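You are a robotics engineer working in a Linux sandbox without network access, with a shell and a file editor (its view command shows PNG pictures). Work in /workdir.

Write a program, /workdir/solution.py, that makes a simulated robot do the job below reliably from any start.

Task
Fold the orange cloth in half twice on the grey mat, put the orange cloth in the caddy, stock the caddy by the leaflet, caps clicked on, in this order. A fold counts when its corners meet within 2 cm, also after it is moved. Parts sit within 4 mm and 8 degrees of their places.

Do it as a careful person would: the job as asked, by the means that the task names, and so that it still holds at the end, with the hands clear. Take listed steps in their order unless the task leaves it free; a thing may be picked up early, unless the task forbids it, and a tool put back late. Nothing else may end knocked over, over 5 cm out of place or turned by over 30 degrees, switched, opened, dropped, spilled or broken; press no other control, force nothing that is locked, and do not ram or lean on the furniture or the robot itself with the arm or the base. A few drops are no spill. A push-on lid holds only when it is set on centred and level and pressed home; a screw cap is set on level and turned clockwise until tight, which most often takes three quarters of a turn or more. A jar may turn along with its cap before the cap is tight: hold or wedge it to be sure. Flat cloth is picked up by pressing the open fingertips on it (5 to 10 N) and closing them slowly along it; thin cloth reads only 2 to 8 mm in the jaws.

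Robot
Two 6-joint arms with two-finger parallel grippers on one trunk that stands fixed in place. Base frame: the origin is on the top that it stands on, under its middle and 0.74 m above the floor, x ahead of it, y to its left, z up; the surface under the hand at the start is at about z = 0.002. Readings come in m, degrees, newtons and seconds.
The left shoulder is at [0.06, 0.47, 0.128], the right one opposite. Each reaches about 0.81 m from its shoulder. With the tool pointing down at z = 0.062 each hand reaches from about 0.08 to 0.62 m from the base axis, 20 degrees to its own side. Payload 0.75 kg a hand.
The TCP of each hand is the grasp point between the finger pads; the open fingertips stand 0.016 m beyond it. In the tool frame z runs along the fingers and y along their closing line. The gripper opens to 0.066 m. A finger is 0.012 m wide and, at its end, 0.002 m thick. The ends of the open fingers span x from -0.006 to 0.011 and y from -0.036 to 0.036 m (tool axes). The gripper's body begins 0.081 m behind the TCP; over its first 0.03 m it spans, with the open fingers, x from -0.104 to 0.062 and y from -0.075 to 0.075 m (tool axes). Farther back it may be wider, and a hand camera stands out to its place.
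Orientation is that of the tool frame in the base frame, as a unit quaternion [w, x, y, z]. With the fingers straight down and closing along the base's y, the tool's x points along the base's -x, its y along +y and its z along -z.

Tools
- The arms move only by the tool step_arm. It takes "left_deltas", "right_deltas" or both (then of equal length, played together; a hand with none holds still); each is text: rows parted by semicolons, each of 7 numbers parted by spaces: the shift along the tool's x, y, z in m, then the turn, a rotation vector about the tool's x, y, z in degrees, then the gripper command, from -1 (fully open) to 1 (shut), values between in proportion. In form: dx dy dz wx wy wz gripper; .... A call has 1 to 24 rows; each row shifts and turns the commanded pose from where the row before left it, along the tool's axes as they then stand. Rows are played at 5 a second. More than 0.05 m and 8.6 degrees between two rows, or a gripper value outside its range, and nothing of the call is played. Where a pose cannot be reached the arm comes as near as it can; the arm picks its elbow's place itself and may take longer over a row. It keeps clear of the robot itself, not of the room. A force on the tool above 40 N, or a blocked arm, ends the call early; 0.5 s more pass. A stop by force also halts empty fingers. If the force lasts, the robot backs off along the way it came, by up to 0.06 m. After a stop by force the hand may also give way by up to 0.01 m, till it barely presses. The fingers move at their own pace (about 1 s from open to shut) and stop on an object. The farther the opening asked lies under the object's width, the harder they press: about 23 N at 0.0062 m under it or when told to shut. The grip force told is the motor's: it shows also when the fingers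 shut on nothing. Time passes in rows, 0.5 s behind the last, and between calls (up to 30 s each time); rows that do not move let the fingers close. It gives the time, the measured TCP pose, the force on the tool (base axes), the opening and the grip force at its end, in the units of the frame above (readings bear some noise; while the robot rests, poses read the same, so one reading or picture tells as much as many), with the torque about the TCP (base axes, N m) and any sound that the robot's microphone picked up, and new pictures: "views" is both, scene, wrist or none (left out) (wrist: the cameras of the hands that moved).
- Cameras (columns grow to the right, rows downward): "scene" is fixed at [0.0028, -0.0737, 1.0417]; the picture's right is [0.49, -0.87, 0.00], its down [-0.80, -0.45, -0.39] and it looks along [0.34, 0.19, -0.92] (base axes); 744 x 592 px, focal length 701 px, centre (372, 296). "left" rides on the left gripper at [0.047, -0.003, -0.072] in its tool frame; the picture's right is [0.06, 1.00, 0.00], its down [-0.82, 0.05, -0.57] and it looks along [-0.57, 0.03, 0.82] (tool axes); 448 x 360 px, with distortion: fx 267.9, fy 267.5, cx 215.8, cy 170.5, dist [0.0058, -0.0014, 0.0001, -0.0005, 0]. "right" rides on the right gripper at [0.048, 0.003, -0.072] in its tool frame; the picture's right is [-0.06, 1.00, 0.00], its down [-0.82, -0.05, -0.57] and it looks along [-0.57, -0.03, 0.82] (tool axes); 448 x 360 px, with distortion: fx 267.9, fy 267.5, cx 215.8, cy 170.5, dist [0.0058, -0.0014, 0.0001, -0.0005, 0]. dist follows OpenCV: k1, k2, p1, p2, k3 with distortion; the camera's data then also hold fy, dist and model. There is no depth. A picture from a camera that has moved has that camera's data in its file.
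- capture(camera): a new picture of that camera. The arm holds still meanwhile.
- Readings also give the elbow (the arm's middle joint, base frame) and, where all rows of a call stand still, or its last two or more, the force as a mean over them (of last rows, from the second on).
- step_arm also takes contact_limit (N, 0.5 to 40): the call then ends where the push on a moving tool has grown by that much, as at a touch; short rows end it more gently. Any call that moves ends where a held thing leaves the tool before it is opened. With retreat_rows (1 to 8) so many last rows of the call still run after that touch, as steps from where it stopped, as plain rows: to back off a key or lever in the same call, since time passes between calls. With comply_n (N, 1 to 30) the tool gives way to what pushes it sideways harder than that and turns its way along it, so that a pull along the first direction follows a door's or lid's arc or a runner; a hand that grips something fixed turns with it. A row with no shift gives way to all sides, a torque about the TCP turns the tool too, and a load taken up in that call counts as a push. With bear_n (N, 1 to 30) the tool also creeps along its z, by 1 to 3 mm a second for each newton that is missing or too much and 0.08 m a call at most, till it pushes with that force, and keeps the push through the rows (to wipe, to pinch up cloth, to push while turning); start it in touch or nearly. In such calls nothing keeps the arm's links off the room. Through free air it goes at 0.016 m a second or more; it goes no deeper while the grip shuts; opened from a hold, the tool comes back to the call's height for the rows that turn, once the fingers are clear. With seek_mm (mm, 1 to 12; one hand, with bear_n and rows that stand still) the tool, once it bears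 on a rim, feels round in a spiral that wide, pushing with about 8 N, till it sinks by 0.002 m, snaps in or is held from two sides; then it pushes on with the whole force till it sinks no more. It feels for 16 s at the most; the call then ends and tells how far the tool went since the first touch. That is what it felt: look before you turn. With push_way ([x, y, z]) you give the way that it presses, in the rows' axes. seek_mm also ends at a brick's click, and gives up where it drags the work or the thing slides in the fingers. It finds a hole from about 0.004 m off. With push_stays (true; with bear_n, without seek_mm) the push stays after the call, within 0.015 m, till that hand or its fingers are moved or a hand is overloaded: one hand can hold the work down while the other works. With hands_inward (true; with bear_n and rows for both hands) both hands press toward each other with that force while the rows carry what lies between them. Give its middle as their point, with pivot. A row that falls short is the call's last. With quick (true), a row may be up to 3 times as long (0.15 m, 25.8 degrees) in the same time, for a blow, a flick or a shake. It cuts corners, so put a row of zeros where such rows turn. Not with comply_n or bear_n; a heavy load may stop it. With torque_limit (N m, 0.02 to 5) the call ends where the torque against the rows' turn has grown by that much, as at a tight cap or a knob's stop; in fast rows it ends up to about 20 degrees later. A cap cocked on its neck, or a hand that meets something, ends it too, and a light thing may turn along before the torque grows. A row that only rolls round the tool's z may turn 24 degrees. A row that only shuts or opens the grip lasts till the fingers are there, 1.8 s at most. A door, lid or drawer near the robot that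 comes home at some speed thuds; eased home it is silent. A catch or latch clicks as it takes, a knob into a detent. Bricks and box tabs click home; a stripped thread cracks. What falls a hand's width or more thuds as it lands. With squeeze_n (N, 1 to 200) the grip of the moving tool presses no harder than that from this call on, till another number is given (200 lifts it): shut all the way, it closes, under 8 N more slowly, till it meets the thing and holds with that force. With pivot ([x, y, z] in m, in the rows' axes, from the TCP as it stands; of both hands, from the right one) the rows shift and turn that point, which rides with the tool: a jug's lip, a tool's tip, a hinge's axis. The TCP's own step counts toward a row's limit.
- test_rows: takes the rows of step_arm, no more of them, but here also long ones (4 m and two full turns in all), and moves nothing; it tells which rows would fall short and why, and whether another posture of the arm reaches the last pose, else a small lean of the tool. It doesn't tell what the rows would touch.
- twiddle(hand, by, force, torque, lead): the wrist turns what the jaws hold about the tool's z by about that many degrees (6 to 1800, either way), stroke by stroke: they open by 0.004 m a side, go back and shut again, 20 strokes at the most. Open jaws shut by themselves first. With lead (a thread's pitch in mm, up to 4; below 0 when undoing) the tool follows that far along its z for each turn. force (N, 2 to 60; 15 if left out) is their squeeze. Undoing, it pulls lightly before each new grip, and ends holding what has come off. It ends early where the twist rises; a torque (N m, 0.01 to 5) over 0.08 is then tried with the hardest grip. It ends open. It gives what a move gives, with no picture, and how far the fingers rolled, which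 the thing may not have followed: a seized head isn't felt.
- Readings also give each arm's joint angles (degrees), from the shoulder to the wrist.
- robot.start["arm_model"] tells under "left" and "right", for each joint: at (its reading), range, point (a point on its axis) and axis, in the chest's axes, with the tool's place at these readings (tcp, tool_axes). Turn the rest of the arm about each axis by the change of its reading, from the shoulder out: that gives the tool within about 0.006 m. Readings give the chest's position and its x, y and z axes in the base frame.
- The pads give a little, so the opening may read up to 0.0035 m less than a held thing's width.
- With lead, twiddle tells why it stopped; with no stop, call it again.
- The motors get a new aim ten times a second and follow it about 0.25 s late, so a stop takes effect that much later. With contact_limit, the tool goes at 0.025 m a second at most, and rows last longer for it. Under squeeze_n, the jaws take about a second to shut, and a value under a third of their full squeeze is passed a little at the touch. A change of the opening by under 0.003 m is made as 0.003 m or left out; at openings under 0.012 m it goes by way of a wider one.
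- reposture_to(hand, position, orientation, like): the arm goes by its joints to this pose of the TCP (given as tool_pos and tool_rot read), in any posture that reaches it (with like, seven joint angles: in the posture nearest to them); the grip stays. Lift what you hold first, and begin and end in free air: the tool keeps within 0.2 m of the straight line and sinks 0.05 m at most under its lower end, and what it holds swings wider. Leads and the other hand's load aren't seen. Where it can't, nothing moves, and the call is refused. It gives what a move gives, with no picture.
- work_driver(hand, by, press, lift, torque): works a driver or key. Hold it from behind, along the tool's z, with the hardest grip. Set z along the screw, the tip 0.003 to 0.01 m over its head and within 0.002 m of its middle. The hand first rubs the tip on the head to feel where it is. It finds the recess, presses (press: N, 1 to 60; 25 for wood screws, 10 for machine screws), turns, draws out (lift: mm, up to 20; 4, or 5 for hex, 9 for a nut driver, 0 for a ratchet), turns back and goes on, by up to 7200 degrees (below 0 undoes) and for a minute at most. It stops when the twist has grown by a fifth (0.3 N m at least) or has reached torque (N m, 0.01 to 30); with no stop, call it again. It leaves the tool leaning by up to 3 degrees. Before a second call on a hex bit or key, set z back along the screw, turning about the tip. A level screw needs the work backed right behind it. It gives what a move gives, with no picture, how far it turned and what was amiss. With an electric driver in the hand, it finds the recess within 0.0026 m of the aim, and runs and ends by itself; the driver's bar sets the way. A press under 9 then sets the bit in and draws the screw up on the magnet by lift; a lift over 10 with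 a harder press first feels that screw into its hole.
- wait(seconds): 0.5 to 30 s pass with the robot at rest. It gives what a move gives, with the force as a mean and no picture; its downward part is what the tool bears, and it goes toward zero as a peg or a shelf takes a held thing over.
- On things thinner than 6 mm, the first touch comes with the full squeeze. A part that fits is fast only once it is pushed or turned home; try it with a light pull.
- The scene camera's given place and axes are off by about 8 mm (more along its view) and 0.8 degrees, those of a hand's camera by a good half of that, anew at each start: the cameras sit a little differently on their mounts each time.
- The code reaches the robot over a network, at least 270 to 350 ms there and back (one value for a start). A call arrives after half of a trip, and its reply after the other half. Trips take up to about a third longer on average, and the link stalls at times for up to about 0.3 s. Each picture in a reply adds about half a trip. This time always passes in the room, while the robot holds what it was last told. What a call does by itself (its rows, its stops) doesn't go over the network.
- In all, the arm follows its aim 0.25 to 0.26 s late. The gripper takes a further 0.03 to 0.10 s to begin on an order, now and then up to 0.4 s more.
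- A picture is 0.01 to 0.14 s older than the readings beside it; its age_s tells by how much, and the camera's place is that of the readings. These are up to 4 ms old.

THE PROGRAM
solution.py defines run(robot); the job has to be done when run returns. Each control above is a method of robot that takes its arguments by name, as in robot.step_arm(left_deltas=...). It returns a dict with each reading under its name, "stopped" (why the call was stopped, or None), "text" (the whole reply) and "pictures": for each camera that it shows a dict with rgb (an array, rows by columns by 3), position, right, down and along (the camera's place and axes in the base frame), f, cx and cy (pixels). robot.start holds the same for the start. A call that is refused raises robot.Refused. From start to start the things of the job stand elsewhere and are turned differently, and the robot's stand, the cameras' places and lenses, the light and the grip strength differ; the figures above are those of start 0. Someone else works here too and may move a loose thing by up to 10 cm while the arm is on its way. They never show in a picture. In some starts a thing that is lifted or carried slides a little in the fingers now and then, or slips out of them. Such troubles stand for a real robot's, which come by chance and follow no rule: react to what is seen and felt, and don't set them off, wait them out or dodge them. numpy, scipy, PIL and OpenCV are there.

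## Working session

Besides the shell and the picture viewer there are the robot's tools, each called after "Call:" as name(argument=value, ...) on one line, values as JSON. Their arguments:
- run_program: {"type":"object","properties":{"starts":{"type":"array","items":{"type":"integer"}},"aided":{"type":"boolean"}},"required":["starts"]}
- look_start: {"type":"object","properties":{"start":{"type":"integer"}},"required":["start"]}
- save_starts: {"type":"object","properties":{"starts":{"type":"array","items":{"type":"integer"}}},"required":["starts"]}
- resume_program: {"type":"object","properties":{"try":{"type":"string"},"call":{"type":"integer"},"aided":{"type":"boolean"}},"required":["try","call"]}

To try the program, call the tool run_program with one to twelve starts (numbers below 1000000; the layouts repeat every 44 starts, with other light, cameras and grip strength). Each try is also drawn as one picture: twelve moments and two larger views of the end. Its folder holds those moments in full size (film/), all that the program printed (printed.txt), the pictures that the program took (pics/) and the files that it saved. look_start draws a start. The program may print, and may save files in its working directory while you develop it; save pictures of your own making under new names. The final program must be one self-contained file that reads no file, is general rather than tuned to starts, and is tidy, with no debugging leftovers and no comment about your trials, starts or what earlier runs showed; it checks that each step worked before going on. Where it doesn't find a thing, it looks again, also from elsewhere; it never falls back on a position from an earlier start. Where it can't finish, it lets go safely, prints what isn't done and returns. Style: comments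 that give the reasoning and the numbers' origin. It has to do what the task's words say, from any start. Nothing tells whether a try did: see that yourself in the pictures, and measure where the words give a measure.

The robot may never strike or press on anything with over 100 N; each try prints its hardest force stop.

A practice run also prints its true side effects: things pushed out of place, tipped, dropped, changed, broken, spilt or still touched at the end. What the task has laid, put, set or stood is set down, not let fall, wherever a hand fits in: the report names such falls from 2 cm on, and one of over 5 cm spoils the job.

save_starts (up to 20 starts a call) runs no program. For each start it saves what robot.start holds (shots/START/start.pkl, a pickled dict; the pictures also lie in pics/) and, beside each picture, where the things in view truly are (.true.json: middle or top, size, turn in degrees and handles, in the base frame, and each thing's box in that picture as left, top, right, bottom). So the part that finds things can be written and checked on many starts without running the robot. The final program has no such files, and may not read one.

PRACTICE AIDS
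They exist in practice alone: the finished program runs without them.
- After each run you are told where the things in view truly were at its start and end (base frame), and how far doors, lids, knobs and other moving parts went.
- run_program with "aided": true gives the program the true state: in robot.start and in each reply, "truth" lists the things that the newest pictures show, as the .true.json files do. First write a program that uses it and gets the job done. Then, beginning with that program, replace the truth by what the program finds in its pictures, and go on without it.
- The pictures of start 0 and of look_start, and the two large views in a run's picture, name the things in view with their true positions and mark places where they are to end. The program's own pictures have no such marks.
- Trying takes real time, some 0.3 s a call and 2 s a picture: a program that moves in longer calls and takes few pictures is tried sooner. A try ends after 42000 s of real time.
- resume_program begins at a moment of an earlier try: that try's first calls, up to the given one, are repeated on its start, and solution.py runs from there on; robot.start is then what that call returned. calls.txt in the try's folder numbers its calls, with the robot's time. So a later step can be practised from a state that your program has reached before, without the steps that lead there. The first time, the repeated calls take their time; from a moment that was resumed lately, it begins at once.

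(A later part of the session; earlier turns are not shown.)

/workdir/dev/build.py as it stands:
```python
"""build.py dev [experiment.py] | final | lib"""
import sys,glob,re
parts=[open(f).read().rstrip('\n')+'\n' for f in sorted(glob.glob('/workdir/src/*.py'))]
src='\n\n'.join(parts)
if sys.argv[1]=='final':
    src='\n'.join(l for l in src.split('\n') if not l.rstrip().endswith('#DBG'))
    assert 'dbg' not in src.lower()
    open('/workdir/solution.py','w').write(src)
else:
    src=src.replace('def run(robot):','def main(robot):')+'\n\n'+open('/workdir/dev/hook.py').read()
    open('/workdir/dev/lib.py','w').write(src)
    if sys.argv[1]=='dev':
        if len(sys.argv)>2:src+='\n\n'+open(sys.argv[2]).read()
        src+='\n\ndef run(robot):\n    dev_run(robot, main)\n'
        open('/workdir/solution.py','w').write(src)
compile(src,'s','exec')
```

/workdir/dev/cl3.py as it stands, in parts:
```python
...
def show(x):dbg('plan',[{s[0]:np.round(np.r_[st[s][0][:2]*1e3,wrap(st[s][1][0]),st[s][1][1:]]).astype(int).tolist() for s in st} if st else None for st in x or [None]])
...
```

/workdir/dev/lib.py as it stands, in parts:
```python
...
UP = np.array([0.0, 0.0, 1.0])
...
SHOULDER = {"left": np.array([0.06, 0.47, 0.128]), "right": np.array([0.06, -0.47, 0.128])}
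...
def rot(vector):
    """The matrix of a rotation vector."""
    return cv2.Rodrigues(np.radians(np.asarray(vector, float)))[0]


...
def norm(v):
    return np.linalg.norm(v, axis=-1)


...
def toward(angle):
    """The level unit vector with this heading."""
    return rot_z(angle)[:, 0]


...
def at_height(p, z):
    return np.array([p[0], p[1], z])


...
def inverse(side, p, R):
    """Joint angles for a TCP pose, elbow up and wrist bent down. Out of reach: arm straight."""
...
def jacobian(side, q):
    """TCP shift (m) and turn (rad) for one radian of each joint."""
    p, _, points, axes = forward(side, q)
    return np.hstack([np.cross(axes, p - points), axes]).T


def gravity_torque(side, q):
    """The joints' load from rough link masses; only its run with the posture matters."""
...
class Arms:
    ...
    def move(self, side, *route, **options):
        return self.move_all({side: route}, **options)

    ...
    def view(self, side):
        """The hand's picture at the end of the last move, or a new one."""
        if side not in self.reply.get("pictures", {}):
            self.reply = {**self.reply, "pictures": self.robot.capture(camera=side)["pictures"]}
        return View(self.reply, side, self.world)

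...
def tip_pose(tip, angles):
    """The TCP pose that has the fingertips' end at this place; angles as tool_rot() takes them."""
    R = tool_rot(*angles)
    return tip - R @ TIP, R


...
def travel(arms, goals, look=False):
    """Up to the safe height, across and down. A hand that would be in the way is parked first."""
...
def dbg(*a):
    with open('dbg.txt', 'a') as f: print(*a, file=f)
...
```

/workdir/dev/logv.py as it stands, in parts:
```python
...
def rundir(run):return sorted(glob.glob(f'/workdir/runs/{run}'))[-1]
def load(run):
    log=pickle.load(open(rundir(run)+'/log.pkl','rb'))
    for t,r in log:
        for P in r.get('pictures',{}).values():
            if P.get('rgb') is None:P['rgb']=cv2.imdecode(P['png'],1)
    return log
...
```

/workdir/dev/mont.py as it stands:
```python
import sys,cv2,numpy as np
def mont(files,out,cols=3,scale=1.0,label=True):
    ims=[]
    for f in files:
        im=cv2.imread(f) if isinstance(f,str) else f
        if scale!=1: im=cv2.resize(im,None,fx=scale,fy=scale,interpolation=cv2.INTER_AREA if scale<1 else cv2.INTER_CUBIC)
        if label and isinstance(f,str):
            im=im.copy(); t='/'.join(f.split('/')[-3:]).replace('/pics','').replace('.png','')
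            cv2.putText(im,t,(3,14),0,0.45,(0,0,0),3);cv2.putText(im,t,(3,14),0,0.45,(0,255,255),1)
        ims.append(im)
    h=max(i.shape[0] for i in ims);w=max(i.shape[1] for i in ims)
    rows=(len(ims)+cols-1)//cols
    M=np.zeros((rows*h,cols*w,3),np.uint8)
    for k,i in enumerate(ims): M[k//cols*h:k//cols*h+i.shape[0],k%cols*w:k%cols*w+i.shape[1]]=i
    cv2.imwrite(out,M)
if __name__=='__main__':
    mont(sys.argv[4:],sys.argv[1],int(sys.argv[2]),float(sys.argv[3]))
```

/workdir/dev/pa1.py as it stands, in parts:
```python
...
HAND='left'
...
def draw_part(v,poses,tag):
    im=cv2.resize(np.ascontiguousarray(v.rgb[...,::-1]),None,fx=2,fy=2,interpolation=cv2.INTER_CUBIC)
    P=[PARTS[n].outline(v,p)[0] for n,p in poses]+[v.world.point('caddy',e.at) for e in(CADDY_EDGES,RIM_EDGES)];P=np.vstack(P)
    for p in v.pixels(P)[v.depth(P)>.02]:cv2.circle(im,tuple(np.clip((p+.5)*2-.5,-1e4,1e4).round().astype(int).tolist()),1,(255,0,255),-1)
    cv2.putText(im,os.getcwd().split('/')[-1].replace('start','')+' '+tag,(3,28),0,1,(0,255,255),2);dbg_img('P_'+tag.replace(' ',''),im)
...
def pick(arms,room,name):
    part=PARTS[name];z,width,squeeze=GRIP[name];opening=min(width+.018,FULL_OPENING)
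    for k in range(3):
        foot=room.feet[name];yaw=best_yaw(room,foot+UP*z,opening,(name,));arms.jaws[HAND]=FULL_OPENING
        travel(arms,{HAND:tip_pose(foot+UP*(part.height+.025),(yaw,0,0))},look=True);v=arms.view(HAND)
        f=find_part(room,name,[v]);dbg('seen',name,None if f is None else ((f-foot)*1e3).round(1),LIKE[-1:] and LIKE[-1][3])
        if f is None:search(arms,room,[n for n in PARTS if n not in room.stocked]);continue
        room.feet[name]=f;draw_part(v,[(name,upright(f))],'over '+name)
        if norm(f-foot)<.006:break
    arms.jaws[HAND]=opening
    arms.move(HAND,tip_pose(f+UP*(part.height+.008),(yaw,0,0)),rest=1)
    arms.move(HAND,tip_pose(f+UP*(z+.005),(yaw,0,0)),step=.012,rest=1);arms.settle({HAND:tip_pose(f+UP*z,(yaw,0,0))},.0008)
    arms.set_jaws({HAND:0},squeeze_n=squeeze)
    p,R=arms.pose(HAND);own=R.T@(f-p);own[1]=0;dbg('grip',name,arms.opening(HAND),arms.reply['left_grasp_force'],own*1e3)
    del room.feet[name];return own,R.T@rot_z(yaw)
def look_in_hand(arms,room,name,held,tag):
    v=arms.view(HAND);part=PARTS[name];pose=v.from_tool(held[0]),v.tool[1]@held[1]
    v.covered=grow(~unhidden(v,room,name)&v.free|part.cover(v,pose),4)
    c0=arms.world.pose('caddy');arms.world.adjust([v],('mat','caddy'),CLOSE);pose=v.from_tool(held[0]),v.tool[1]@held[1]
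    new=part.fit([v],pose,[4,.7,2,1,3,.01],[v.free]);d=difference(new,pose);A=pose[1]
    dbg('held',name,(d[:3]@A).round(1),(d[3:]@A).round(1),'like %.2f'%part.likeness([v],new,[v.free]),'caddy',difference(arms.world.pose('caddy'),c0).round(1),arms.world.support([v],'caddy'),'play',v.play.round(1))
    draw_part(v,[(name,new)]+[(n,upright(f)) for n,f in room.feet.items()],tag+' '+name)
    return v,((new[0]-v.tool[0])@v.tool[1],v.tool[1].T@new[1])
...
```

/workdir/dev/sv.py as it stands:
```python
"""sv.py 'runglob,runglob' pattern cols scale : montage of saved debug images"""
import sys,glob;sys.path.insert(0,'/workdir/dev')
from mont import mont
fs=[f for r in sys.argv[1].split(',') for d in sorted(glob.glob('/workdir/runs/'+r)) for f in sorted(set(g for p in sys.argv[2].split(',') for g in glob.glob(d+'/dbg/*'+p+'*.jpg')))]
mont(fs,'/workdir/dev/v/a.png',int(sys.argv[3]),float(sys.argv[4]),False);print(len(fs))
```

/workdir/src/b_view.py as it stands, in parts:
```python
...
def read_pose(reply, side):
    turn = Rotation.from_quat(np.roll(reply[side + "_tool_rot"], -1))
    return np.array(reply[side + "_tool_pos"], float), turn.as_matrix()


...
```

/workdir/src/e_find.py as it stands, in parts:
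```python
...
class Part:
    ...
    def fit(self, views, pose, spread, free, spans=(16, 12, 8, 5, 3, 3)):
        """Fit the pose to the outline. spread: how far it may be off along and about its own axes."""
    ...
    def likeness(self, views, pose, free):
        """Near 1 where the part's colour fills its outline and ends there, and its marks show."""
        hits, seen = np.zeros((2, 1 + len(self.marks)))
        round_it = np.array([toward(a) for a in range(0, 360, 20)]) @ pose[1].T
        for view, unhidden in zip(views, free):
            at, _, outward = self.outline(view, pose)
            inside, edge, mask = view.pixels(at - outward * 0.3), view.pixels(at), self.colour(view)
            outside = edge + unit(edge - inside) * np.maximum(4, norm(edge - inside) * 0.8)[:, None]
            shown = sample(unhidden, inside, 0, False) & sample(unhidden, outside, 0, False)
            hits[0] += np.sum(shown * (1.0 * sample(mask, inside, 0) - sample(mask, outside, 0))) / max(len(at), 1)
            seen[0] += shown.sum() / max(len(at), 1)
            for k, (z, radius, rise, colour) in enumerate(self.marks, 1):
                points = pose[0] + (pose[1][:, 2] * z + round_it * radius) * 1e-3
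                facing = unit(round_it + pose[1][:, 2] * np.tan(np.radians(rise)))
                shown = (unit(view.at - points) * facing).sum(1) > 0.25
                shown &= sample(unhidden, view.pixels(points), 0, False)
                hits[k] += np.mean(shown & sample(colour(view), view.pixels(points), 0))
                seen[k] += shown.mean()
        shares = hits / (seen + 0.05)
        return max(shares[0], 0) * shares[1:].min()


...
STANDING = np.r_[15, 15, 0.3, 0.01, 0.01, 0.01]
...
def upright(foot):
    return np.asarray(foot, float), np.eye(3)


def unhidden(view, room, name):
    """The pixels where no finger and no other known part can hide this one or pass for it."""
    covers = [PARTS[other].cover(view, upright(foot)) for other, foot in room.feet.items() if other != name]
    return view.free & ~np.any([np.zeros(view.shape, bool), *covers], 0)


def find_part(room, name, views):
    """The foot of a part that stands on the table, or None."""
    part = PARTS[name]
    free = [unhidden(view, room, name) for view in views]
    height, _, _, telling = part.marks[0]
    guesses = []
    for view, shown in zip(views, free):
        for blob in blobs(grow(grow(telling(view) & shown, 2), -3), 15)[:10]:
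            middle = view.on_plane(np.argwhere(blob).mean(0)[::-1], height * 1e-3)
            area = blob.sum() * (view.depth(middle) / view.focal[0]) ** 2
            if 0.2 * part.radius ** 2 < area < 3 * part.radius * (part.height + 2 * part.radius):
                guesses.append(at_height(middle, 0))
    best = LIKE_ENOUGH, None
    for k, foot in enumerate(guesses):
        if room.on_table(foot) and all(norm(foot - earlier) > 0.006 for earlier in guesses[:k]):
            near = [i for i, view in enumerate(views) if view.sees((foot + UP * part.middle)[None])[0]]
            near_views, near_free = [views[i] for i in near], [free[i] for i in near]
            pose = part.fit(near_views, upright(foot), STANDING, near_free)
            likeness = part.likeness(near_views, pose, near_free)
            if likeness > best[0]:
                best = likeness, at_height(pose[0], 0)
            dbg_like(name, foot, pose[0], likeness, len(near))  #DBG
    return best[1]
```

Call:
resume_program(try="012_start2", call=25, aided=true)

```text
start 2: the program ran to its end; ended at 176 s after 27 calls; force stops 0; side effects: none; picture: runs/020_start2/film.png
truly, at the start (base frame, m): orange cloth middle [0.379, -0.15, 0.021], its own corners [[0.29, -0.101, 0.022], [0.33, -0.17, 0.003], [0.401, -0.257, 0.003], [0.48, -0.06, 0.021]], 28% lying open; grey mat top [0.375, -0.145, 0.002], turned -90.0 degrees; caddy top [0.424, 0.152, 0.005], turned -180.0 degrees; white spray bottle middle [0.282, 0.415, 0.048], turned -4.0 degrees; red air blower middle [0.268, 0.318, 0.059], turned -8.0 degrees; yellow swab tube middle [0.219, 0.145, 0.039], turned -26.0 degrees; green putty pot middle [0.115, 0.179, 0.022], turned -58.0 degrees; blue bottle cap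 middle [0.449, 0.357, 0.015], turned -175.0 degrees; black tube cap middle [0.487, 0.46, 0.009], turned 41.0 degrees; green pot lid middle [0.197, 0.28, 0.008], turned 8.0 degrees; teal cleaning caddy middle [0.424, 0.183, 0.018], turned -180.0 degrees; leaflet middle [0.643, 0.285, 0.133], turned -90.0 degrees
truly, at the end (base frame, m): orange cloth middle [0.379, -0.15, 0.021], its own corners [[0.29, -0.101, 0.022], [0.33, -0.17, 0.003], [0.401, -0.257, 0.003], [0.48, -0.06, 0.021]], 28% lying open; grey mat top [0.375, -0.145, 0.002], turned -90.0 degrees; caddy top [0.424, 0.152, 0.005], turned -180.0 degrees; white spray bottle middle [0.282, 0.415, 0.048], turned -4.0 degrees; red air blower middle [0.268, 0.318, 0.059], turned -8.0 degrees; yellow swab tube middle [0.219, 0.145, 0.039], turned -26.0 degrees; green putty pot middle [0.115, 0.179, 0.022], turned -58.0 degrees; blue bottle cap middle [0.449, 0.357, 0.015], turned -175.0 degrees; black tube cap middle [0.487, 0.46, 0.009], turned 41.0 degrees; green pot lid middle [0.197, 0.28, 0.008], turned 8.0 degrees; yellow data lead middle [0.33, -0.453, 0.002]; red data lead middle [0.233, -0.453, 0.002]; yellow data plug middle [0.306, -0.545, 0.004], turned 90.0 degrees; yellow data plug middle [0.354, -0.545, 0.004], turned 90.0 degrees; leaflet middle [0.643, 0.285, 0.133], turned -90.0 degrees; teal cleaning caddy middle [0.424, 0.183, 0.018], turned -180.0 degrees
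Traceback (most recent call last):
  File "solution.py", line 1382, in dev_run
    try: main(Rec(robot))
         ~~~~^^^^^^^^^^^^
  File "solution.py", line 1472, in main
    if not put(arms,room,name,socket,seat,pick(arms,room,name)):return
                                          ~~~~^^^^^^^^^^^^^^^^
  File "solution.py", line 1430, in pick
    arms.move(HAND,tip_pose(f+UP*(part.height+.008),(yaw,0,0)),rest=1)
                            ~^~~~~~~~~~~~~~~~~~~~~~
TypeError: unsupported operand type(s) for +: 'NoneType' and 'float'
```

```bash
cd /workdir; cut -c1-260 runs/020_start2/dbg.txt | head -50; python3 dev/logv.py 020_start2 1-27 4 0.7
```

```text
resumed /workdir/runs/012_start2/state_survey_25.pkl 0.0005000000000000004
  1   91 r n7 [ 0.2778 -0.4413  0.2523] e [-0.  -0.6 -1.7  0.   0.1 -0.2] F [-3.0, 0.0, -2.7] op 0.066 0.1  
  1   91 l n7 [0.3265 0.4196 0.2546] e [ 2.1 -0.4 -0.2 -0.1  0.1 -0.1] F [-4.9, 0.3, -3.8] op 0.066 0.1  
  2   94 l n8 [0.2929 0.2428 0.2547] e [-1.6  2.7 -0.1  0.6 -0.2 -0. ] F [-3.8, 3.3, -3.2] op 0.066 0.1  
  3   97 l n10 [0.3285 0.2015 0.2544] e [ 2.1 -2.7 -0.4 -0.3  0.1  0. ] F [-3.4, 3.5, -3.9] op 0.066 0.1  
  4  100 l n12 [0.2712 0.3259 0.2547] e [-0.6  0.7 -0.2 -0.1  0.2  0.1] F [3.1, -2.7, 3.1] op 0.066 0.0  
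  5  103 l n8 [0.3043 0.4222 0.2547] e [-0.6 -0.5 -0.2 -0.2 -0.2  0.1] F [3.7, -2.3, 3.5] op 0.066 0.0  
  6  105 l n6 [0.4235 0.3652 0.2548] e [ 0.7  0.4  0.   0.2  0.1 -0.3] F [-5.6, 2.7, -4.5] op 0.066 0.1  
found {'blower': array([266., 318.]), 'tube': array([220., 151.]), 'pot': array([109., 179.]), 'bottle': array([280., 416.]), 'lid': array([194., 281.]), 'blue cap': array([447., 357.]), 'black cap': array([486., 460.])}
## bottle
saved prebottle 31 105.1
yaw 0 -14 [0.    0.022]
  7  112 l n22 [0.2799 0.4148 0.1218] e [-0.2 -1.7  0.8  0.1  0.2  0.2] F [0.2, 0.0, 2.4] op 0.066 0.1  
seen bottle None 0.0
  8  115 r n8 [ 0.2779 -0.44    0.2536] e [ 0.1  0.8 -0.4 -0.1  0.  -0.1] F [1.2, 0.1, -1.6] op 0.066 0.0  
  8  115 l n8 [0.3245 0.4213 0.2539] e [ 0.1  1.4 -0.9 -0.3  0.  -0.2] F [-4.6, 0.6, -3.9] op 0.066 0.1  
  9  117 l n8 [0.2927 0.2404 0.2549] e [-1.8  0.2  0.1  0.7 -0.1 -0.1] F [-3.5, 3.2, -2.6] op 0.066 0.1  
 10  120 l n10 [0.3273 0.2041 0.2552] e [ 0.9 -0.   0.4 -0.6  0.1 -0.1] F [-5.2, 4.5, -5.0] op 0.066 0.0  
 11  124 l n12 [0.2721 0.3236 0.2546] e [ 0.2 -1.7 -0.3  0.1 -0.1  0.3] F [3.0, -3.1, 3.2] op 0.066 0.0  
 12  126 l n8 [0.3049 0.4216 0.2547] e [ 0.1 -1.1 -0.1 -0.1  0.2  0.1] F [3.9, -0.9, 2.7] op 0.066 0.0  
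 13  129 l n6 [0.4216 0.3654 0.2556] e [-1.3  0.5  0.8 -0.  -0.3 -0.2] F [-4.5, 2.8, -4.1] op 0.066 0.1  
found {'blower': array([266., 318.]), 'tube': array([221., 153.]), 'pot': array([108., 179.]), 'bottle': array([280., 417.]), 'lid': array([194., 281.]), 'blue cap': array([447., 357.]), 'black cap': array([487., 460.])}
yaw 0 -14 [0.    0.023]
 14  136 l n22 [0.2823 0.4175 0.1232] e [2.1 0.7 2.2 0.1 0.4 0.1] F [0.8, 0.1, 2.3] op 0.066 0.0  
seen bottle None 0.0
 15  138 r n8 [ 0.2781 -0.4416  0.2528] e [ 0.3 -0.9 -1.2  0.1 -0.1 -0.2] F [0.5, -1.1, 2.3] op 0.066 0.2  
 15  138 l n8 [0.3214 0.4206 0.2531] e [-3.   0.6 -1.7 -0.2 -0.2 -0.2] F [-4.6, 0.0, -4.0] op 0.066 0.1  
 16  141 l n8 [0.2948 0.2413 0.2547] e [ 0.4  1.3 -0.2  0.2  0.   0.1] F [-4.0, 3.7, -3.5] op 0.066 0.1  
 17  144 l n10 [0.3266 0.2025 0.2534] e [ 0.2 -1.8 -1.5 -0.2  0.  -0.1] F [-5.0, 5.2, -3.6] op 0.066 0.0  
 18  147 l n12 [0.2722 0.3246 0.2558] e [ 0.4 -0.7  0.9  0.2  0.2  0.2] F [3.7, -3.7, 2.6] op 0.066 0.0  
 19  150 l n8 [0.304  0.4231 0.2542] e [-0.9  0.4 -0.7 -0.2 -0.1 -0.2] F [3.5, -2.0, 3.2] op 0.066 0.0  
 20  152 l n7 [0.4233 0.3657 0.2545] e [ 0.5  0.8 -0.4  0.4  0.  -0. ] F [-4.4, 2.4, -3.8] op 0.066 0.0  
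found {'blower': array([266., 318.]), 'tube': array([219., 150.]), 'pot': array([108., 179.]), 'bottle': array([280., 417.]), 'lid': array([194., 281.]), 'blue cap': array([447., 357.]), 'black cap': array([486., 460.])}
yaw 0 -14 [0.    0.023]
 21  159 l n22 [0.2808 0.4155 0.1219] e [ 0.4 -1.2  0.9 -0.4 -0.1  0.3] F [0.0, -0.8, 1.9] op 0.066 0.0  
seen bottle None 0.0
 22  162 r n8 [ 0.2776 -0.4414  0.2541] e [-0.1 -0.7  0.1  0.   0.2 -0.1] F [-2.9, -0.7, -2.6] op 0.066 0.0  
 22  162 l n8 [0.3246 0.4201 0.2527] e [ 0.2  0.1 -2.1 -0.1  0.  -0.2] F [-4.0, 0.4, -4.7] op 0.066 0.1  
 23  165 l n8 [0.2938 0.2401 0.2563] e [-0.7  0.   1.5  0.4 -0.2 -0. ] F [-3.7, 3.3, -3.2] op 0.066 0.1  
 24  168 l n10 [0.3271 0.2048 0.2549] e [ 0.7  0.5  0.   0.1 -0.1  0. ] F [-5.4, 5.5, -4.8] op 0.066 0.0  
 25  171 l n12 [0.2721 0.3242 0.2528] e [ 0.3 -1.1 -2.   0.1  0.3 -0.1] F [3.3, -3.8, 3.2] op 0.066 0.2  
 26  174 l n8 [0.3046 0.4234 0.2544] e [-0.2  0.8 -0.4 -0.5  0.2  0.3] F [3.6, -1.5, 3.5] op 0.066 0.0  
 27  176 l n6 [0.4224 0.3643 0.2547] e [-0.5 -0.5 -0.2  0.2 -0.2 -0.4] F [-4.4, 2.0, -3.3] op 0.066 0.1  
found {'blower': array([266., 318.]), 'tube': array([222., 154.]), 'pot': array([109., 179.]), 'bottle': array([280., 417.]), 'lid': array([194., 281.]), 'blue cap': array([447., 357.]), 'black cap': array([487., 460.])}
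Traceback (most recent call last):
  File "solution.py", line 1382, in dev_run
    try: main(Rec(robot))
         ~~~~^^^^^^^^^^^^
  File "solution.py", line 1472, in main
    if not put(arms,room,name,socket,seat,pick(arms,room,name)):return
31
```

View /workdir/dev/v/a.png

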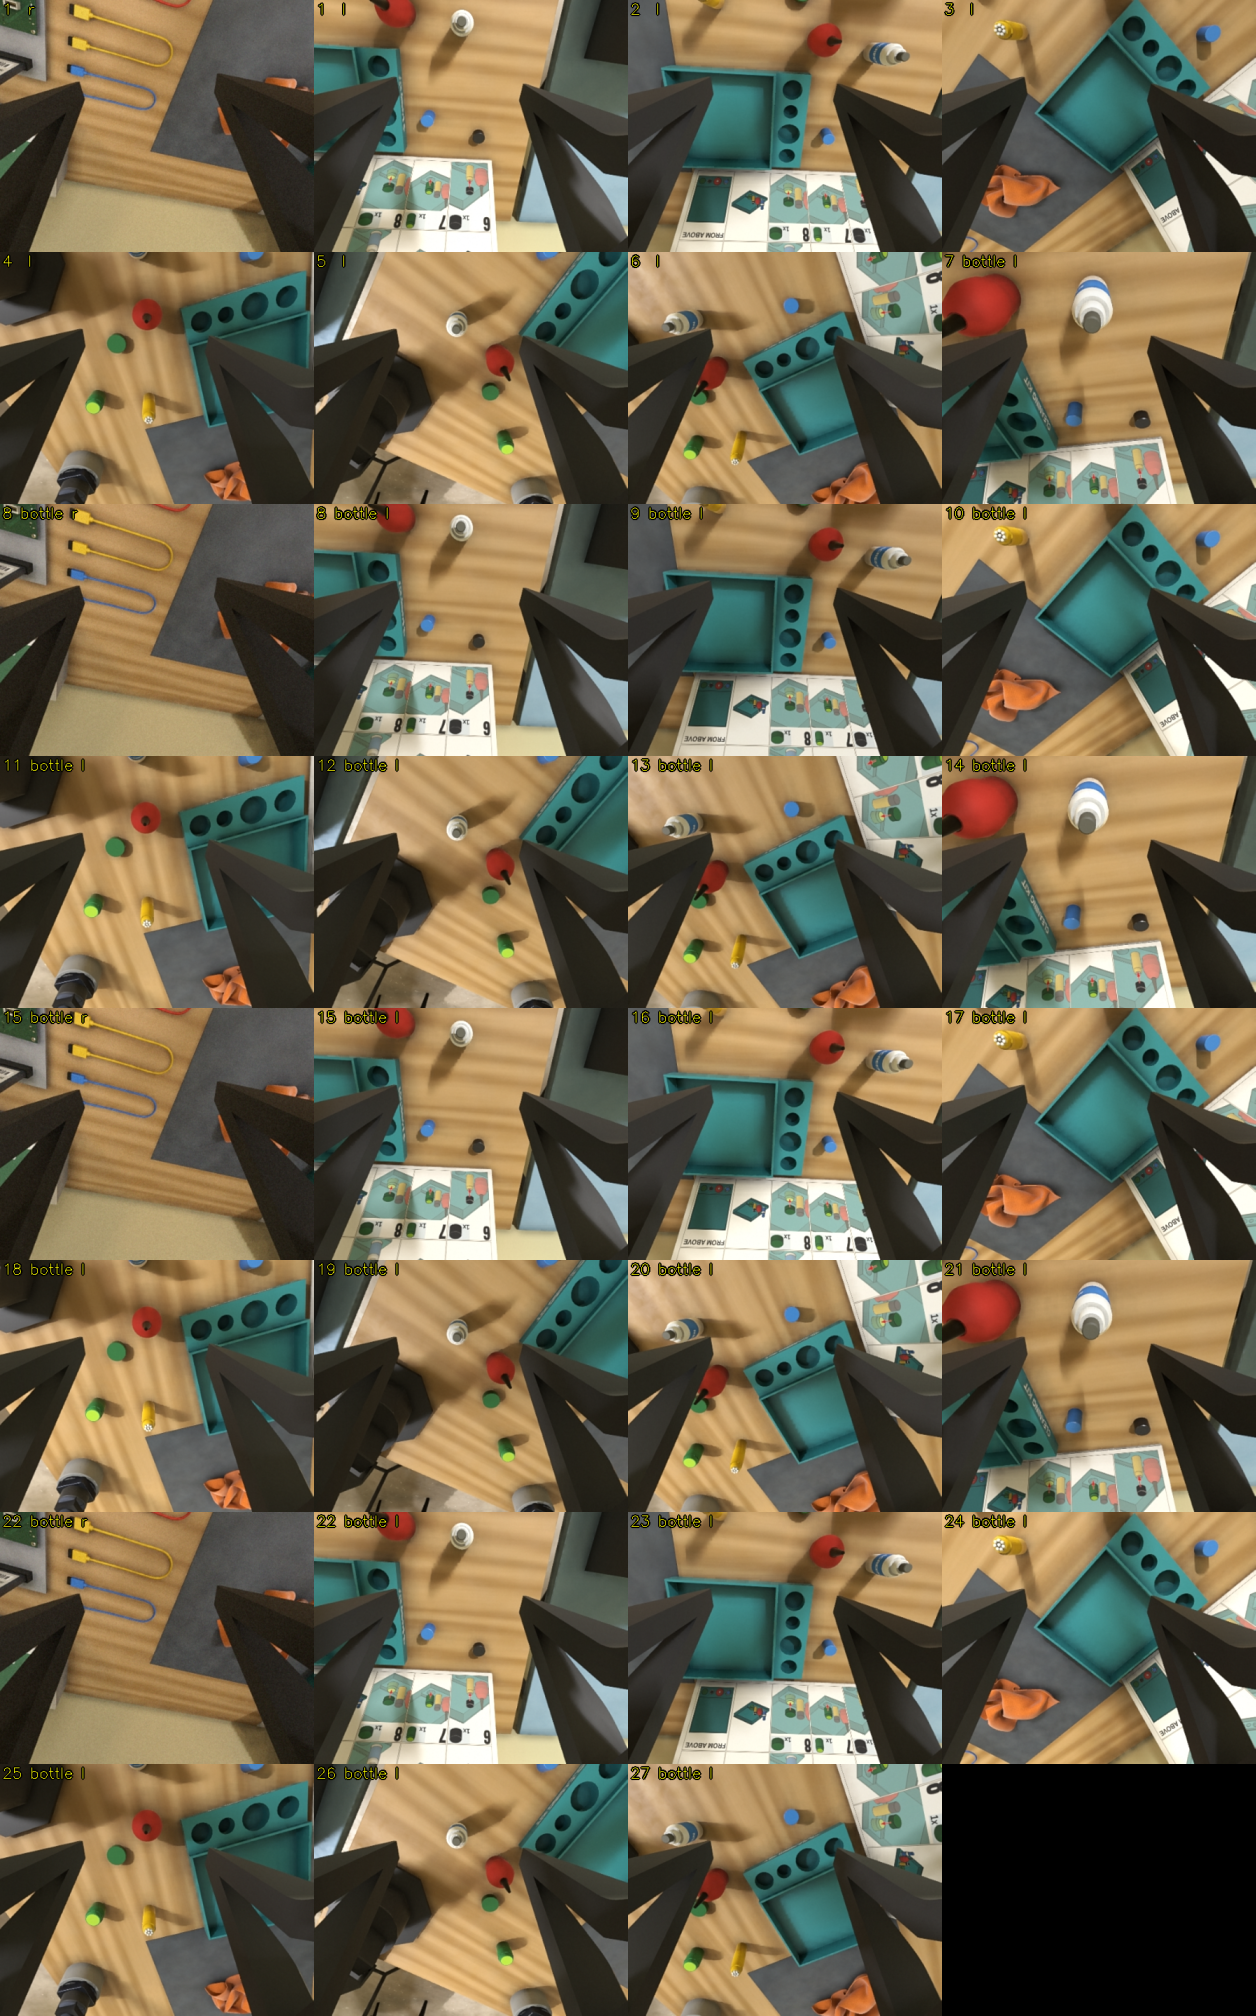

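```bash
cd /workdir; python3 - <<'E'
p='src/e_find.py';s=open(p).read()
s=s.replace("""        \"\"\"Near 1 where the part's colour fills its outline and ends there, and its marks show.\"\"\"""","""        \"\"\"Two shares: how well the part's colour fills its outline and ends there, and its marks show.\"\"\"""")
s=s.replace("return max(shares[0], 0) * shares[1:].min()","return max(shares[0], 0), shares[1:].min()")
s=s.replace("likeness = part.likeness(near_views, pose, near_free)","likeness = np.prod(part.likeness(near_views, pose, near_free))")
open(p,'w').write(s)
p='dev/pa1.py';s=open(p).read()
s=s.replace("""travel(arms,{HAND:tip_pose(foot+UP*(part.height+.025),(yaw,0,0))},look=True);v=arms.view(HAND)""","""travel(arms,{HAND:tip_pose(foot+UP*max(.14,part.height+.025)-toward(yaw)*.05,(yaw,0,0))},look=True);v=arms.view(HAND)""")
s=s.replace("""        room.feet[name]=f;draw_part(v,[(name,upright(f))],'over '+name)
        if norm(f-foot)<.006:break
    arms.jaws[HAND]=opening
    arms.move(HAND,tip_pose(f+UP*(part.height+.008),(yaw,0,0)),rest=1)
""","""        room.feet[name]=f
        if norm(f-foot)>.015:continue
        arms.jaws[HAND]=opening
        arms.move(HAND,tip_pose(f+UP*.14,(yaw,0,0)),tip_pose(f+UP*(part.height+.012),(yaw,0,0)),look=True);v=arms.view(HAND);fr=[unhidden(v,room,name)]
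        new=part.fit([v],upright(f),STANDING,fr);like=part.likeness([v],new,fr);dbg('over',name,((new[0]-f)*1e3).round(1),np.round(like,2));draw_part(v,[(name,new)],'over '+name)
        f=at_height(new[0],0)
        if like[0]>.4:break
""")
s=s.replace("'like %.2f'%part.likeness([v],new,[v.free])","'like %.2f'%part.likeness([v],new,[v.free])[0]")
open(p,'w').write(s)
E
python3 dev/build.py dev dev/pa1.py
```

```text
(no output)
```

Call:
resume_program(try="012_start2", call=25, aided=true)

```text
start 2: the program ran to its end; ended at 369 s after 120 calls; force stops 0; side effects: none; picture: runs/021_start2/film.png
truly, at the start (base frame, m): orange cloth middle [0.379, -0.15, 0.021], its own corners [[0.29, -0.101, 0.022], [0.33, -0.17, 0.003], [0.401, -0.257, 0.003], [0.48, -0.06, 0.021]], 28% lying open; grey mat top [0.375, -0.145, 0.002], turned -90.0 degrees; caddy top [0.424, 0.152, 0.005], turned -180.0 degrees; white spray bottle middle [0.282, 0.415, 0.048], turned -4.0 degrees; red air blower middle [0.268, 0.318, 0.059], turned -8.0 degrees; yellow swab tube middle [0.219, 0.145, 0.039], turned -26.0 degrees; green putty pot middle [0.115, 0.179, 0.022], turned -58.0 degrees; blue bottle cap middle [0.449, 0.357, 0.015], turned -175.0 degrees; black tube cap middle [0.487, 0.46, 0.009], turned 41.0 degrees; green pot lid middle [0.197, 0.28, 0.008], turned 8.0 degrees; teal cleaning caddy middle [0.424, 0.183, 0.018], turned -180.0 degrees; leaflet middle [0.643, 0.285, 0.133], turned -90.0 degrees
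truly, at the end (base frame, m): orange cloth middle [0.379, -0.15, 0.021], its own corners [[0.29, -0.101, 0.022], [0.33, -0.17, 0.003], [0.401, -0.257, 0.003], [0.48, -0.06, 0.021]], 28% lying open; grey mat top [0.375, -0.145, 0.002], turned -90.0 degrees; caddy top [0.432, 0.149, 0.005], turned 178.0 degrees; white spray bottle middle [0.506, 0.273, 0.052], turned -32.0 degrees; red air blower middle [0.456, 0.272, 0.063], turned 7.0 degrees; yellow swab tube middle [0.408, 0.274, 0.043], turned 39.0 degrees; green putty pot middle [0.363, 0.275, 0.034], turned 46.0 degrees; blue bottle cap middle [0.506, 0.273, 0.092], turned 84.0 degrees; black tube cap middle [0.408, 0.274, 0.081], turned 81.0 degrees; green pot lid middle [0.352, 0.275, 0.055], turned 59.0 degrees; teal cleaning caddy middle [0.433, 0.18, 0.018], turned 178.0 degrees; yellow data lead middle [0.33, -0.453, 0.002]; red data lead middle [0.233, -0.453, 0.002]; yellow data plug middle [0.306, -0.545, 0.004], turned 90.0 degrees; leaflet middle [0.643, 0.285, 0.133], turned -90.0 degrees; yellow data plug middle [0.354, -0.545, 0.004], turned 90.0 degrees
```

```bash
cd /workdir; grep -v '^ *[0-9]* *[0-9]* [lr] n' runs/021_start2/dbg.txt | cut -c1-220 | head -90; grep -h "\['" runs/021_start2/dbg.txt | grep '^ *[0-9]' | sed 's/.*op /op /' | cut -c1-330 | head -20
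```

```text
resumed /workdir/runs/012_start2/state_survey_25.pkl 0.0005000000000000004
found {'blower': array([266., 318.]), 'tube': array([220., 151.]), 'pot': array([108., 179.]), 'bottle': array([280., 417.]), 'lid': array([194., 281.]), 'blue cap': array([447., 357.]), 'black cap': array([486., 460.])}
## bottle
saved prebottle 31 105.1
yaw 0 -14 [0.    0.022]
seen bottle [ 1.1 -0.2  0. ] 0.7630565453694705
over bottle [ 1.3 -0.4  0. ] [0.95 0.  ]
grip bottle 0.0295 32.6 [ 2.5317  0.     55.0414]
yaw -20 -44 [6.117 0.021]
held bottle [4.7 0.2 2.2] [ 1.5  1.2 -0. ] like 0.59 caddy [-0.1  0.   0.  -0.   0.   0. ] [ 8 20] play [ 0.1 -0.1  0.4  0.  -0.   0. ]
above bottle [-0.4 -0.8 22.9] []
bear bottle [ 4.2 -3.9  0.8] []
## RESULT bottle [ 1.2 -1.   0. ] 0
## blue cap
saved prebluecap 45 138.6
yaw 90 74 [4.5   0.023]
seen blue cap [-0.9  1.5  0. ] 0.572860723236663
over blue cap [0.1 0.1 0.1] [0.63 0.95]
grip blue cap 0.0229 32.6 [ 3.206   0.     23.2676]
yaw 0 -24 [4.815 0.06 ]
held blue cap [ 0.1  0.3 -0. ] [ 0.3 -1.9 -0. ] like 0.92 caddy [-0.1  0.   0.   0.   0.   0. ] [8 6] play [ 0.2 -0.4  0.1 -0.  -0.   0. ]
above blue cap [ 1.2 -0.4 24.6] []
bear blue cap [ 3.1 -1.3  7.7] []
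press blue cap [ 8.4 -3.8 -1.1] []
## RESULT blue cap [ 1.2 -2.   0. ] 0
## blower
saved preblower 64 178.5
yaw 0 -36 [0.    0.035]
seen blower [ 1.  -0.7  0. ] 0.7032348804500703
over blower [-0.8  0.4  0.3] [0.84 0.85]
grip blower 0.0415 7.8 [ 0.9737  0.     46.9183]
yaw 10 -17 [34.569  0.009]
held blower [ 0.2 -0.1 -4.2] [-0.1  5.6  0. ] like 0.73 caddy [-0.  0.  0.  0.  0.  0.] [5 7] play [ 0.  -0.2  0.  -0.  -0.  -0. ]
above blower [-0.3 -1.8 22.8] []
bear blower [ 2.4 -3.6  1.6] []
## RESULT blower [-0.8  1.   0. ] 0
## tube
saved pretube 80 212.9
yaw 0 -63 [0.    0.068]
seen tube [-7.9  4.8  0. ] 0.4335800254167601
over tube [-1.   3.7  0. ] [0.36 0.  ]
yaw 0 -64 [0.    0.059]
seen tube [-0.4 -0.1  0. ] 0.4782829641586704
over tube [-3.4  1.3 -0. ] [0.34 0.  ]
yaw 0 -64 [0.    0.059]
seen tube [ 0.5 -1.   0. ] 0.5380683346785042
over tube [ 1.4 -0.2  0. ] [0.54 0.53]
grip tube 0.0224 13.1 [ 1.5116  0.     55.0653]
yaw 30 0 [21.626  0.013]
held tube [10. -0. -0.] [ 0.1 -1.1 -0. ] like 0.70 caddy [-0.  0. -0. -0.  0. -0.] [ 8 12] play [-0.1 -0.4  0.4 -0.  -0.   0. ]
above tube [ 0.1  0.3 22.8] []
bear tube [ 1.1 -0.5  1.1] []
## RESULT tube [-0.8  1.   0. ] 0
## black cap
saved preblackcap 98 252.6
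yaw -40 -41 [2.    0.022]
seen black cap [-0.4  0.   0. ] 0.06391818472355384
over black cap [ 0.2 -0.6 -0.7] [0.84 0.95]
grip black cap 0.0242 33.1 [ 1.4783  0.     19.7932]
yaw 30 0 [1.5   0.023]
held black cap [ 0.2 -0.1 -3.4] [-0.2 -2.1  0. ] like 0.82 caddy [-0.  0. -0. -0.  0. -0.] [12  8] play [-0.5 -0.4  0.4 -0.  -0.   0. ]
above black cap [-0.4 -0.2 15.5] []
bear black cap [ 3.8 -2.9  6. ] []
press black cap [12.1 -3.  -3.8] ['heard: snap']
## RESULT black cap [ 0.2 -0.   1. ] 0
## pot
saved prepot 115 286.3
yaw 0 -81 [0.    0.075]
seen pot [2.8 0.1 0. ] 0.9070294784580498
over pot [-0.   0.2 -0.1] [0.95 0.95]
grip pot 0.0325 32.9 [ 1.7293  0.     38.716 ]
yaw 30 -4 [41.729  0.007]
held pot [-2.6 -0.1  1.4] [0.6 2.7 0. ] like 0.88 caddy [-0.  0. -0. -0. -0. -0.] [21  5] play [-0.4 -0.1  0.4 -0.   0.   0. ]
above pot [ 1.7  0.9 23.6] []
bear pot [ 5.5 -0.8 19.8] []
seek pot [13.3  3.9 18.6] []
## RESULT pot [ 4.6  0.6 -2. ] 49
## lid
saved prelid 130 336.4
yaw 0 -55 [0.    0.074]
seen lid [ 1.3 -1.3  0. ] 0.9070294784580498
over lid [-0.4 -0.7 -0.2] [0.95 0.95]
grip lid 0.0348 33.2 [ 1.7894  0.     18.5628]
yaw 30 -4 [9.335 0.017]
held lid [ 6.9 -0.7 -8.7] [0.2 7.4 0. ] like 0.57 caddy [ 0.  0. -0.  0. -0. -0.] [8 0] play [-0.5 -0.3 -0.8  0.   0.1 -0. ]
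above lid [-0.7 -0.4 11.1] []
bear lid [ 2.9 -2.   3.2] []
press lid [ 9.6 -4.  -4.9] []
## RESULT lid [13.5  1.9  4. ] 9
op 0.0241 33.2 {'bear_n': 28, 'push_way': [-0.0167, 0.0108, 0.9998]} ['heard: snap']
op 0.0325 33.1 {'bear_n': 8, 'push_way': [0.0707, 0.0187, 0.9973], 'seek_mm': 5} ['the left tool went since the first touch: [0.0079, 0.0047, -0.0009]']
```

```bash
cd /workdir; python3 dev/sv.py '021*' P_over,P_hover 4 0.42; sed -n '/## blue cap/,/## blower/p' runs/021_start2/dbg.txt | grep '^ *[0-9]' | cut -c1-200 | tail -9
```

```text
16
 31  164 l n3 [0.4946 0.2772 0.114 ] e [ 1.9  0.5 -0.2  0.1  0.  -0.1] F [-6.6, 3.1, -2.1] op 0.0229 33.3  
 32  165 l n2 [0.4927 0.2762 0.1105] e [ 0.1 -0.5 -0.8  0.1  0.3 -0.1] F [8.8, -4.8, 0.2] op 0.0229 32.4  
 33  166 l n2 [0.4923 0.276  0.1118] e [-0.3 -0.6  0.6 -0.1  0.1 -0. ] F [10.0, -3.9, 0.9] op 0.0229 33.0  
 34  168 l n2 [0.4925 0.2769 0.1117] e [-0.2  0.2  0.5  0.2 -0.1 -0. ] F [8.4, -2.9, 1.5] op 0.0229 33.0  
 35  169 l n2 [0.4938 0.2763 0.1109] e [ 1.  -0.4 -0.3 -0.  -0.4 -0. ] F [2.6, -1.1, 2.5] op 0.0229 33.0  
 36  172 l n12 [0.4956 0.2755 0.094 ] e [  1.6  -0.7 -16.9  -0.4  -0.8  -0. ] F [-1.0, 1.0, 4.6] op 0.0229 32.5 {'bear_n': 5, 'push_way': [-0.025, 0.0025, 0.9997]} 
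 37  175 l n8 [0.5006 0.2731 0.0852] e [ 4.5 -2.  -8.7 -1.1 -1.7  0.2] F [1.1, -0.6, 23.9] op 0.0227 32.9 {'bear_n': 28, 'push_way': [-0.0084, 0.0034, 1.0]} 
 38  177 l n2 [0.5011 0.2723 0.085 ] e [ 0.4 -0.7 -0.2 -0.3 -0.2 -0.1] F [1.2, -0.7, 0.8] op 0.0227 33.2  ["left hand out of reach, approached as far as the arm can: row 1 (row 1: the arm can't take t
 39  178 l n5 [0.4915 0.2769 0.1013] e [ -9.6   4.5 -25.7   0.1  -0.    0. ] F [1.4, 0.2, -2.7] op 0.0337 0.2  
```

View /workdir/dev/v/a.png

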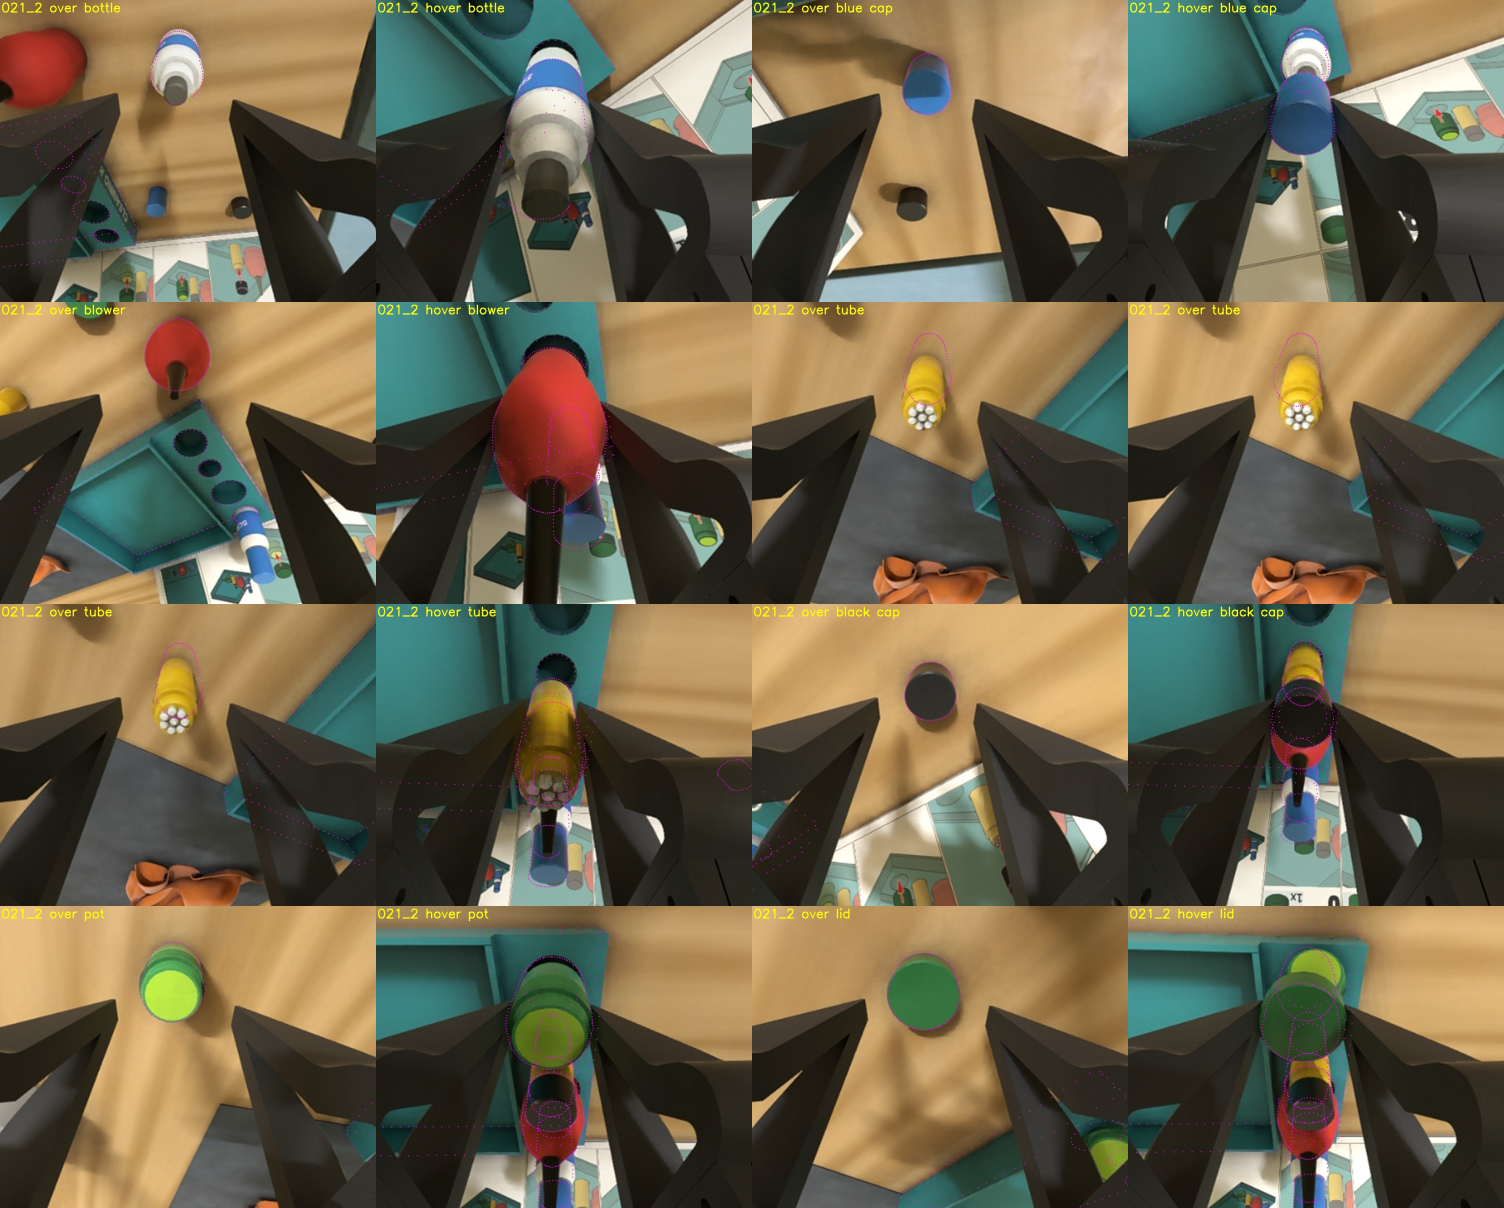

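```bash
cd /workdir; cat > dev/k1.py <<'E'
from replay import *
for run in ['019_start0','019_start3','019_start6']:
  log=load(run)
  for side in SHOULDER:
    p,R=read_pose(log[0][1],side);E=[];T=[];G=[]
    for t,r in log[1:]:
        n,k=r['_call']
        if n!='step_arm':continue
        if 'bear_n' in k and side+'_deltas' in k or r['stopped'] or 'out of reach' in r['text']:break
        if side+'_deltas' not in k:continue
        for row in k[side+'_deltas'].split(';'):
            v=np.array(row.split(),float);p=p+R@v[:3];R=R@rot(v[3:6])
        q=inverse(side,*read_pose(r,side));E.append(inverse(side,p,R)-q);T.append(jacobian(side,q).T@np.r_[r[side+'_contact_force'],r[side+'_torque']]);G.append(gravity_torque(side,q))
    E,T,G=map(np.array,(E,T,G));s=''
    for j in range(6):
        A=np.c_[T[:,j],G[:,j] if j in(1,2) else 0*G[:,j],np.ones(len(E))];c=np.linalg.lstsq(A,E[:,j],rcond=None)[0];s+='| %.3f g%.2f r%.2f t%.2f '%(c[0],c[1],np.std(A@c-E[:,j]),T[:,j].std())
    print(run[-1],side[0],len(E),s)
  w=pickle.load(open(sorted(glob.glob(rundir(run)+'/state_survey*'))[0],'rb'))[1];print(w['state'][6:12],w['state'][31:37])
log=load('021_start2')
for i in (36,37,38):print(log[i][1]['text'][:900] if i==38 else '',log[i][1]['left_joint angles'],log[i][1]['left_contact_force'],log[i][1]['left_torque'])
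E
cd dev; python3 k1.py
```

```text
0 l 22 | -0.315 g0.00 r0.19 t0.21 | 0.034 g0.00 r0.46 t0.64 | -0.233 g1.27 r0.39 t1.46 | -1.611 g0.00 r0.26 t0.11 | 0.042 g0.00 r0.38 t0.86 | -0.373 g0.00 r0.27 t0.03 
0 r 24 | -0.313 g0.00 r0.33 t0.25 | 0.156 g0.04 r0.50 t0.50 | -0.226 g-2.35 r0.31 t1.57 | -0.777 g0.00 r0.39 t0.14 | 0.012 g0.00 r0.32 t1.05 | -0.817 g0.00 r0.40 t0.03 Traceback (most recent call last):
  File "/workdir/dev/k1.py", line 18, in <module>
    w=pickle.load(open(sorted(glob.glob(rundir(run)+'/state_survey*'))[0],'rb'))[1];print(w['state'][6:12],w['state'][31:37])
                              ^^^^
NameError: name 'glob' is not defined. Did you mean: 'blobs'? Or did you forget to import 'glob'?
```

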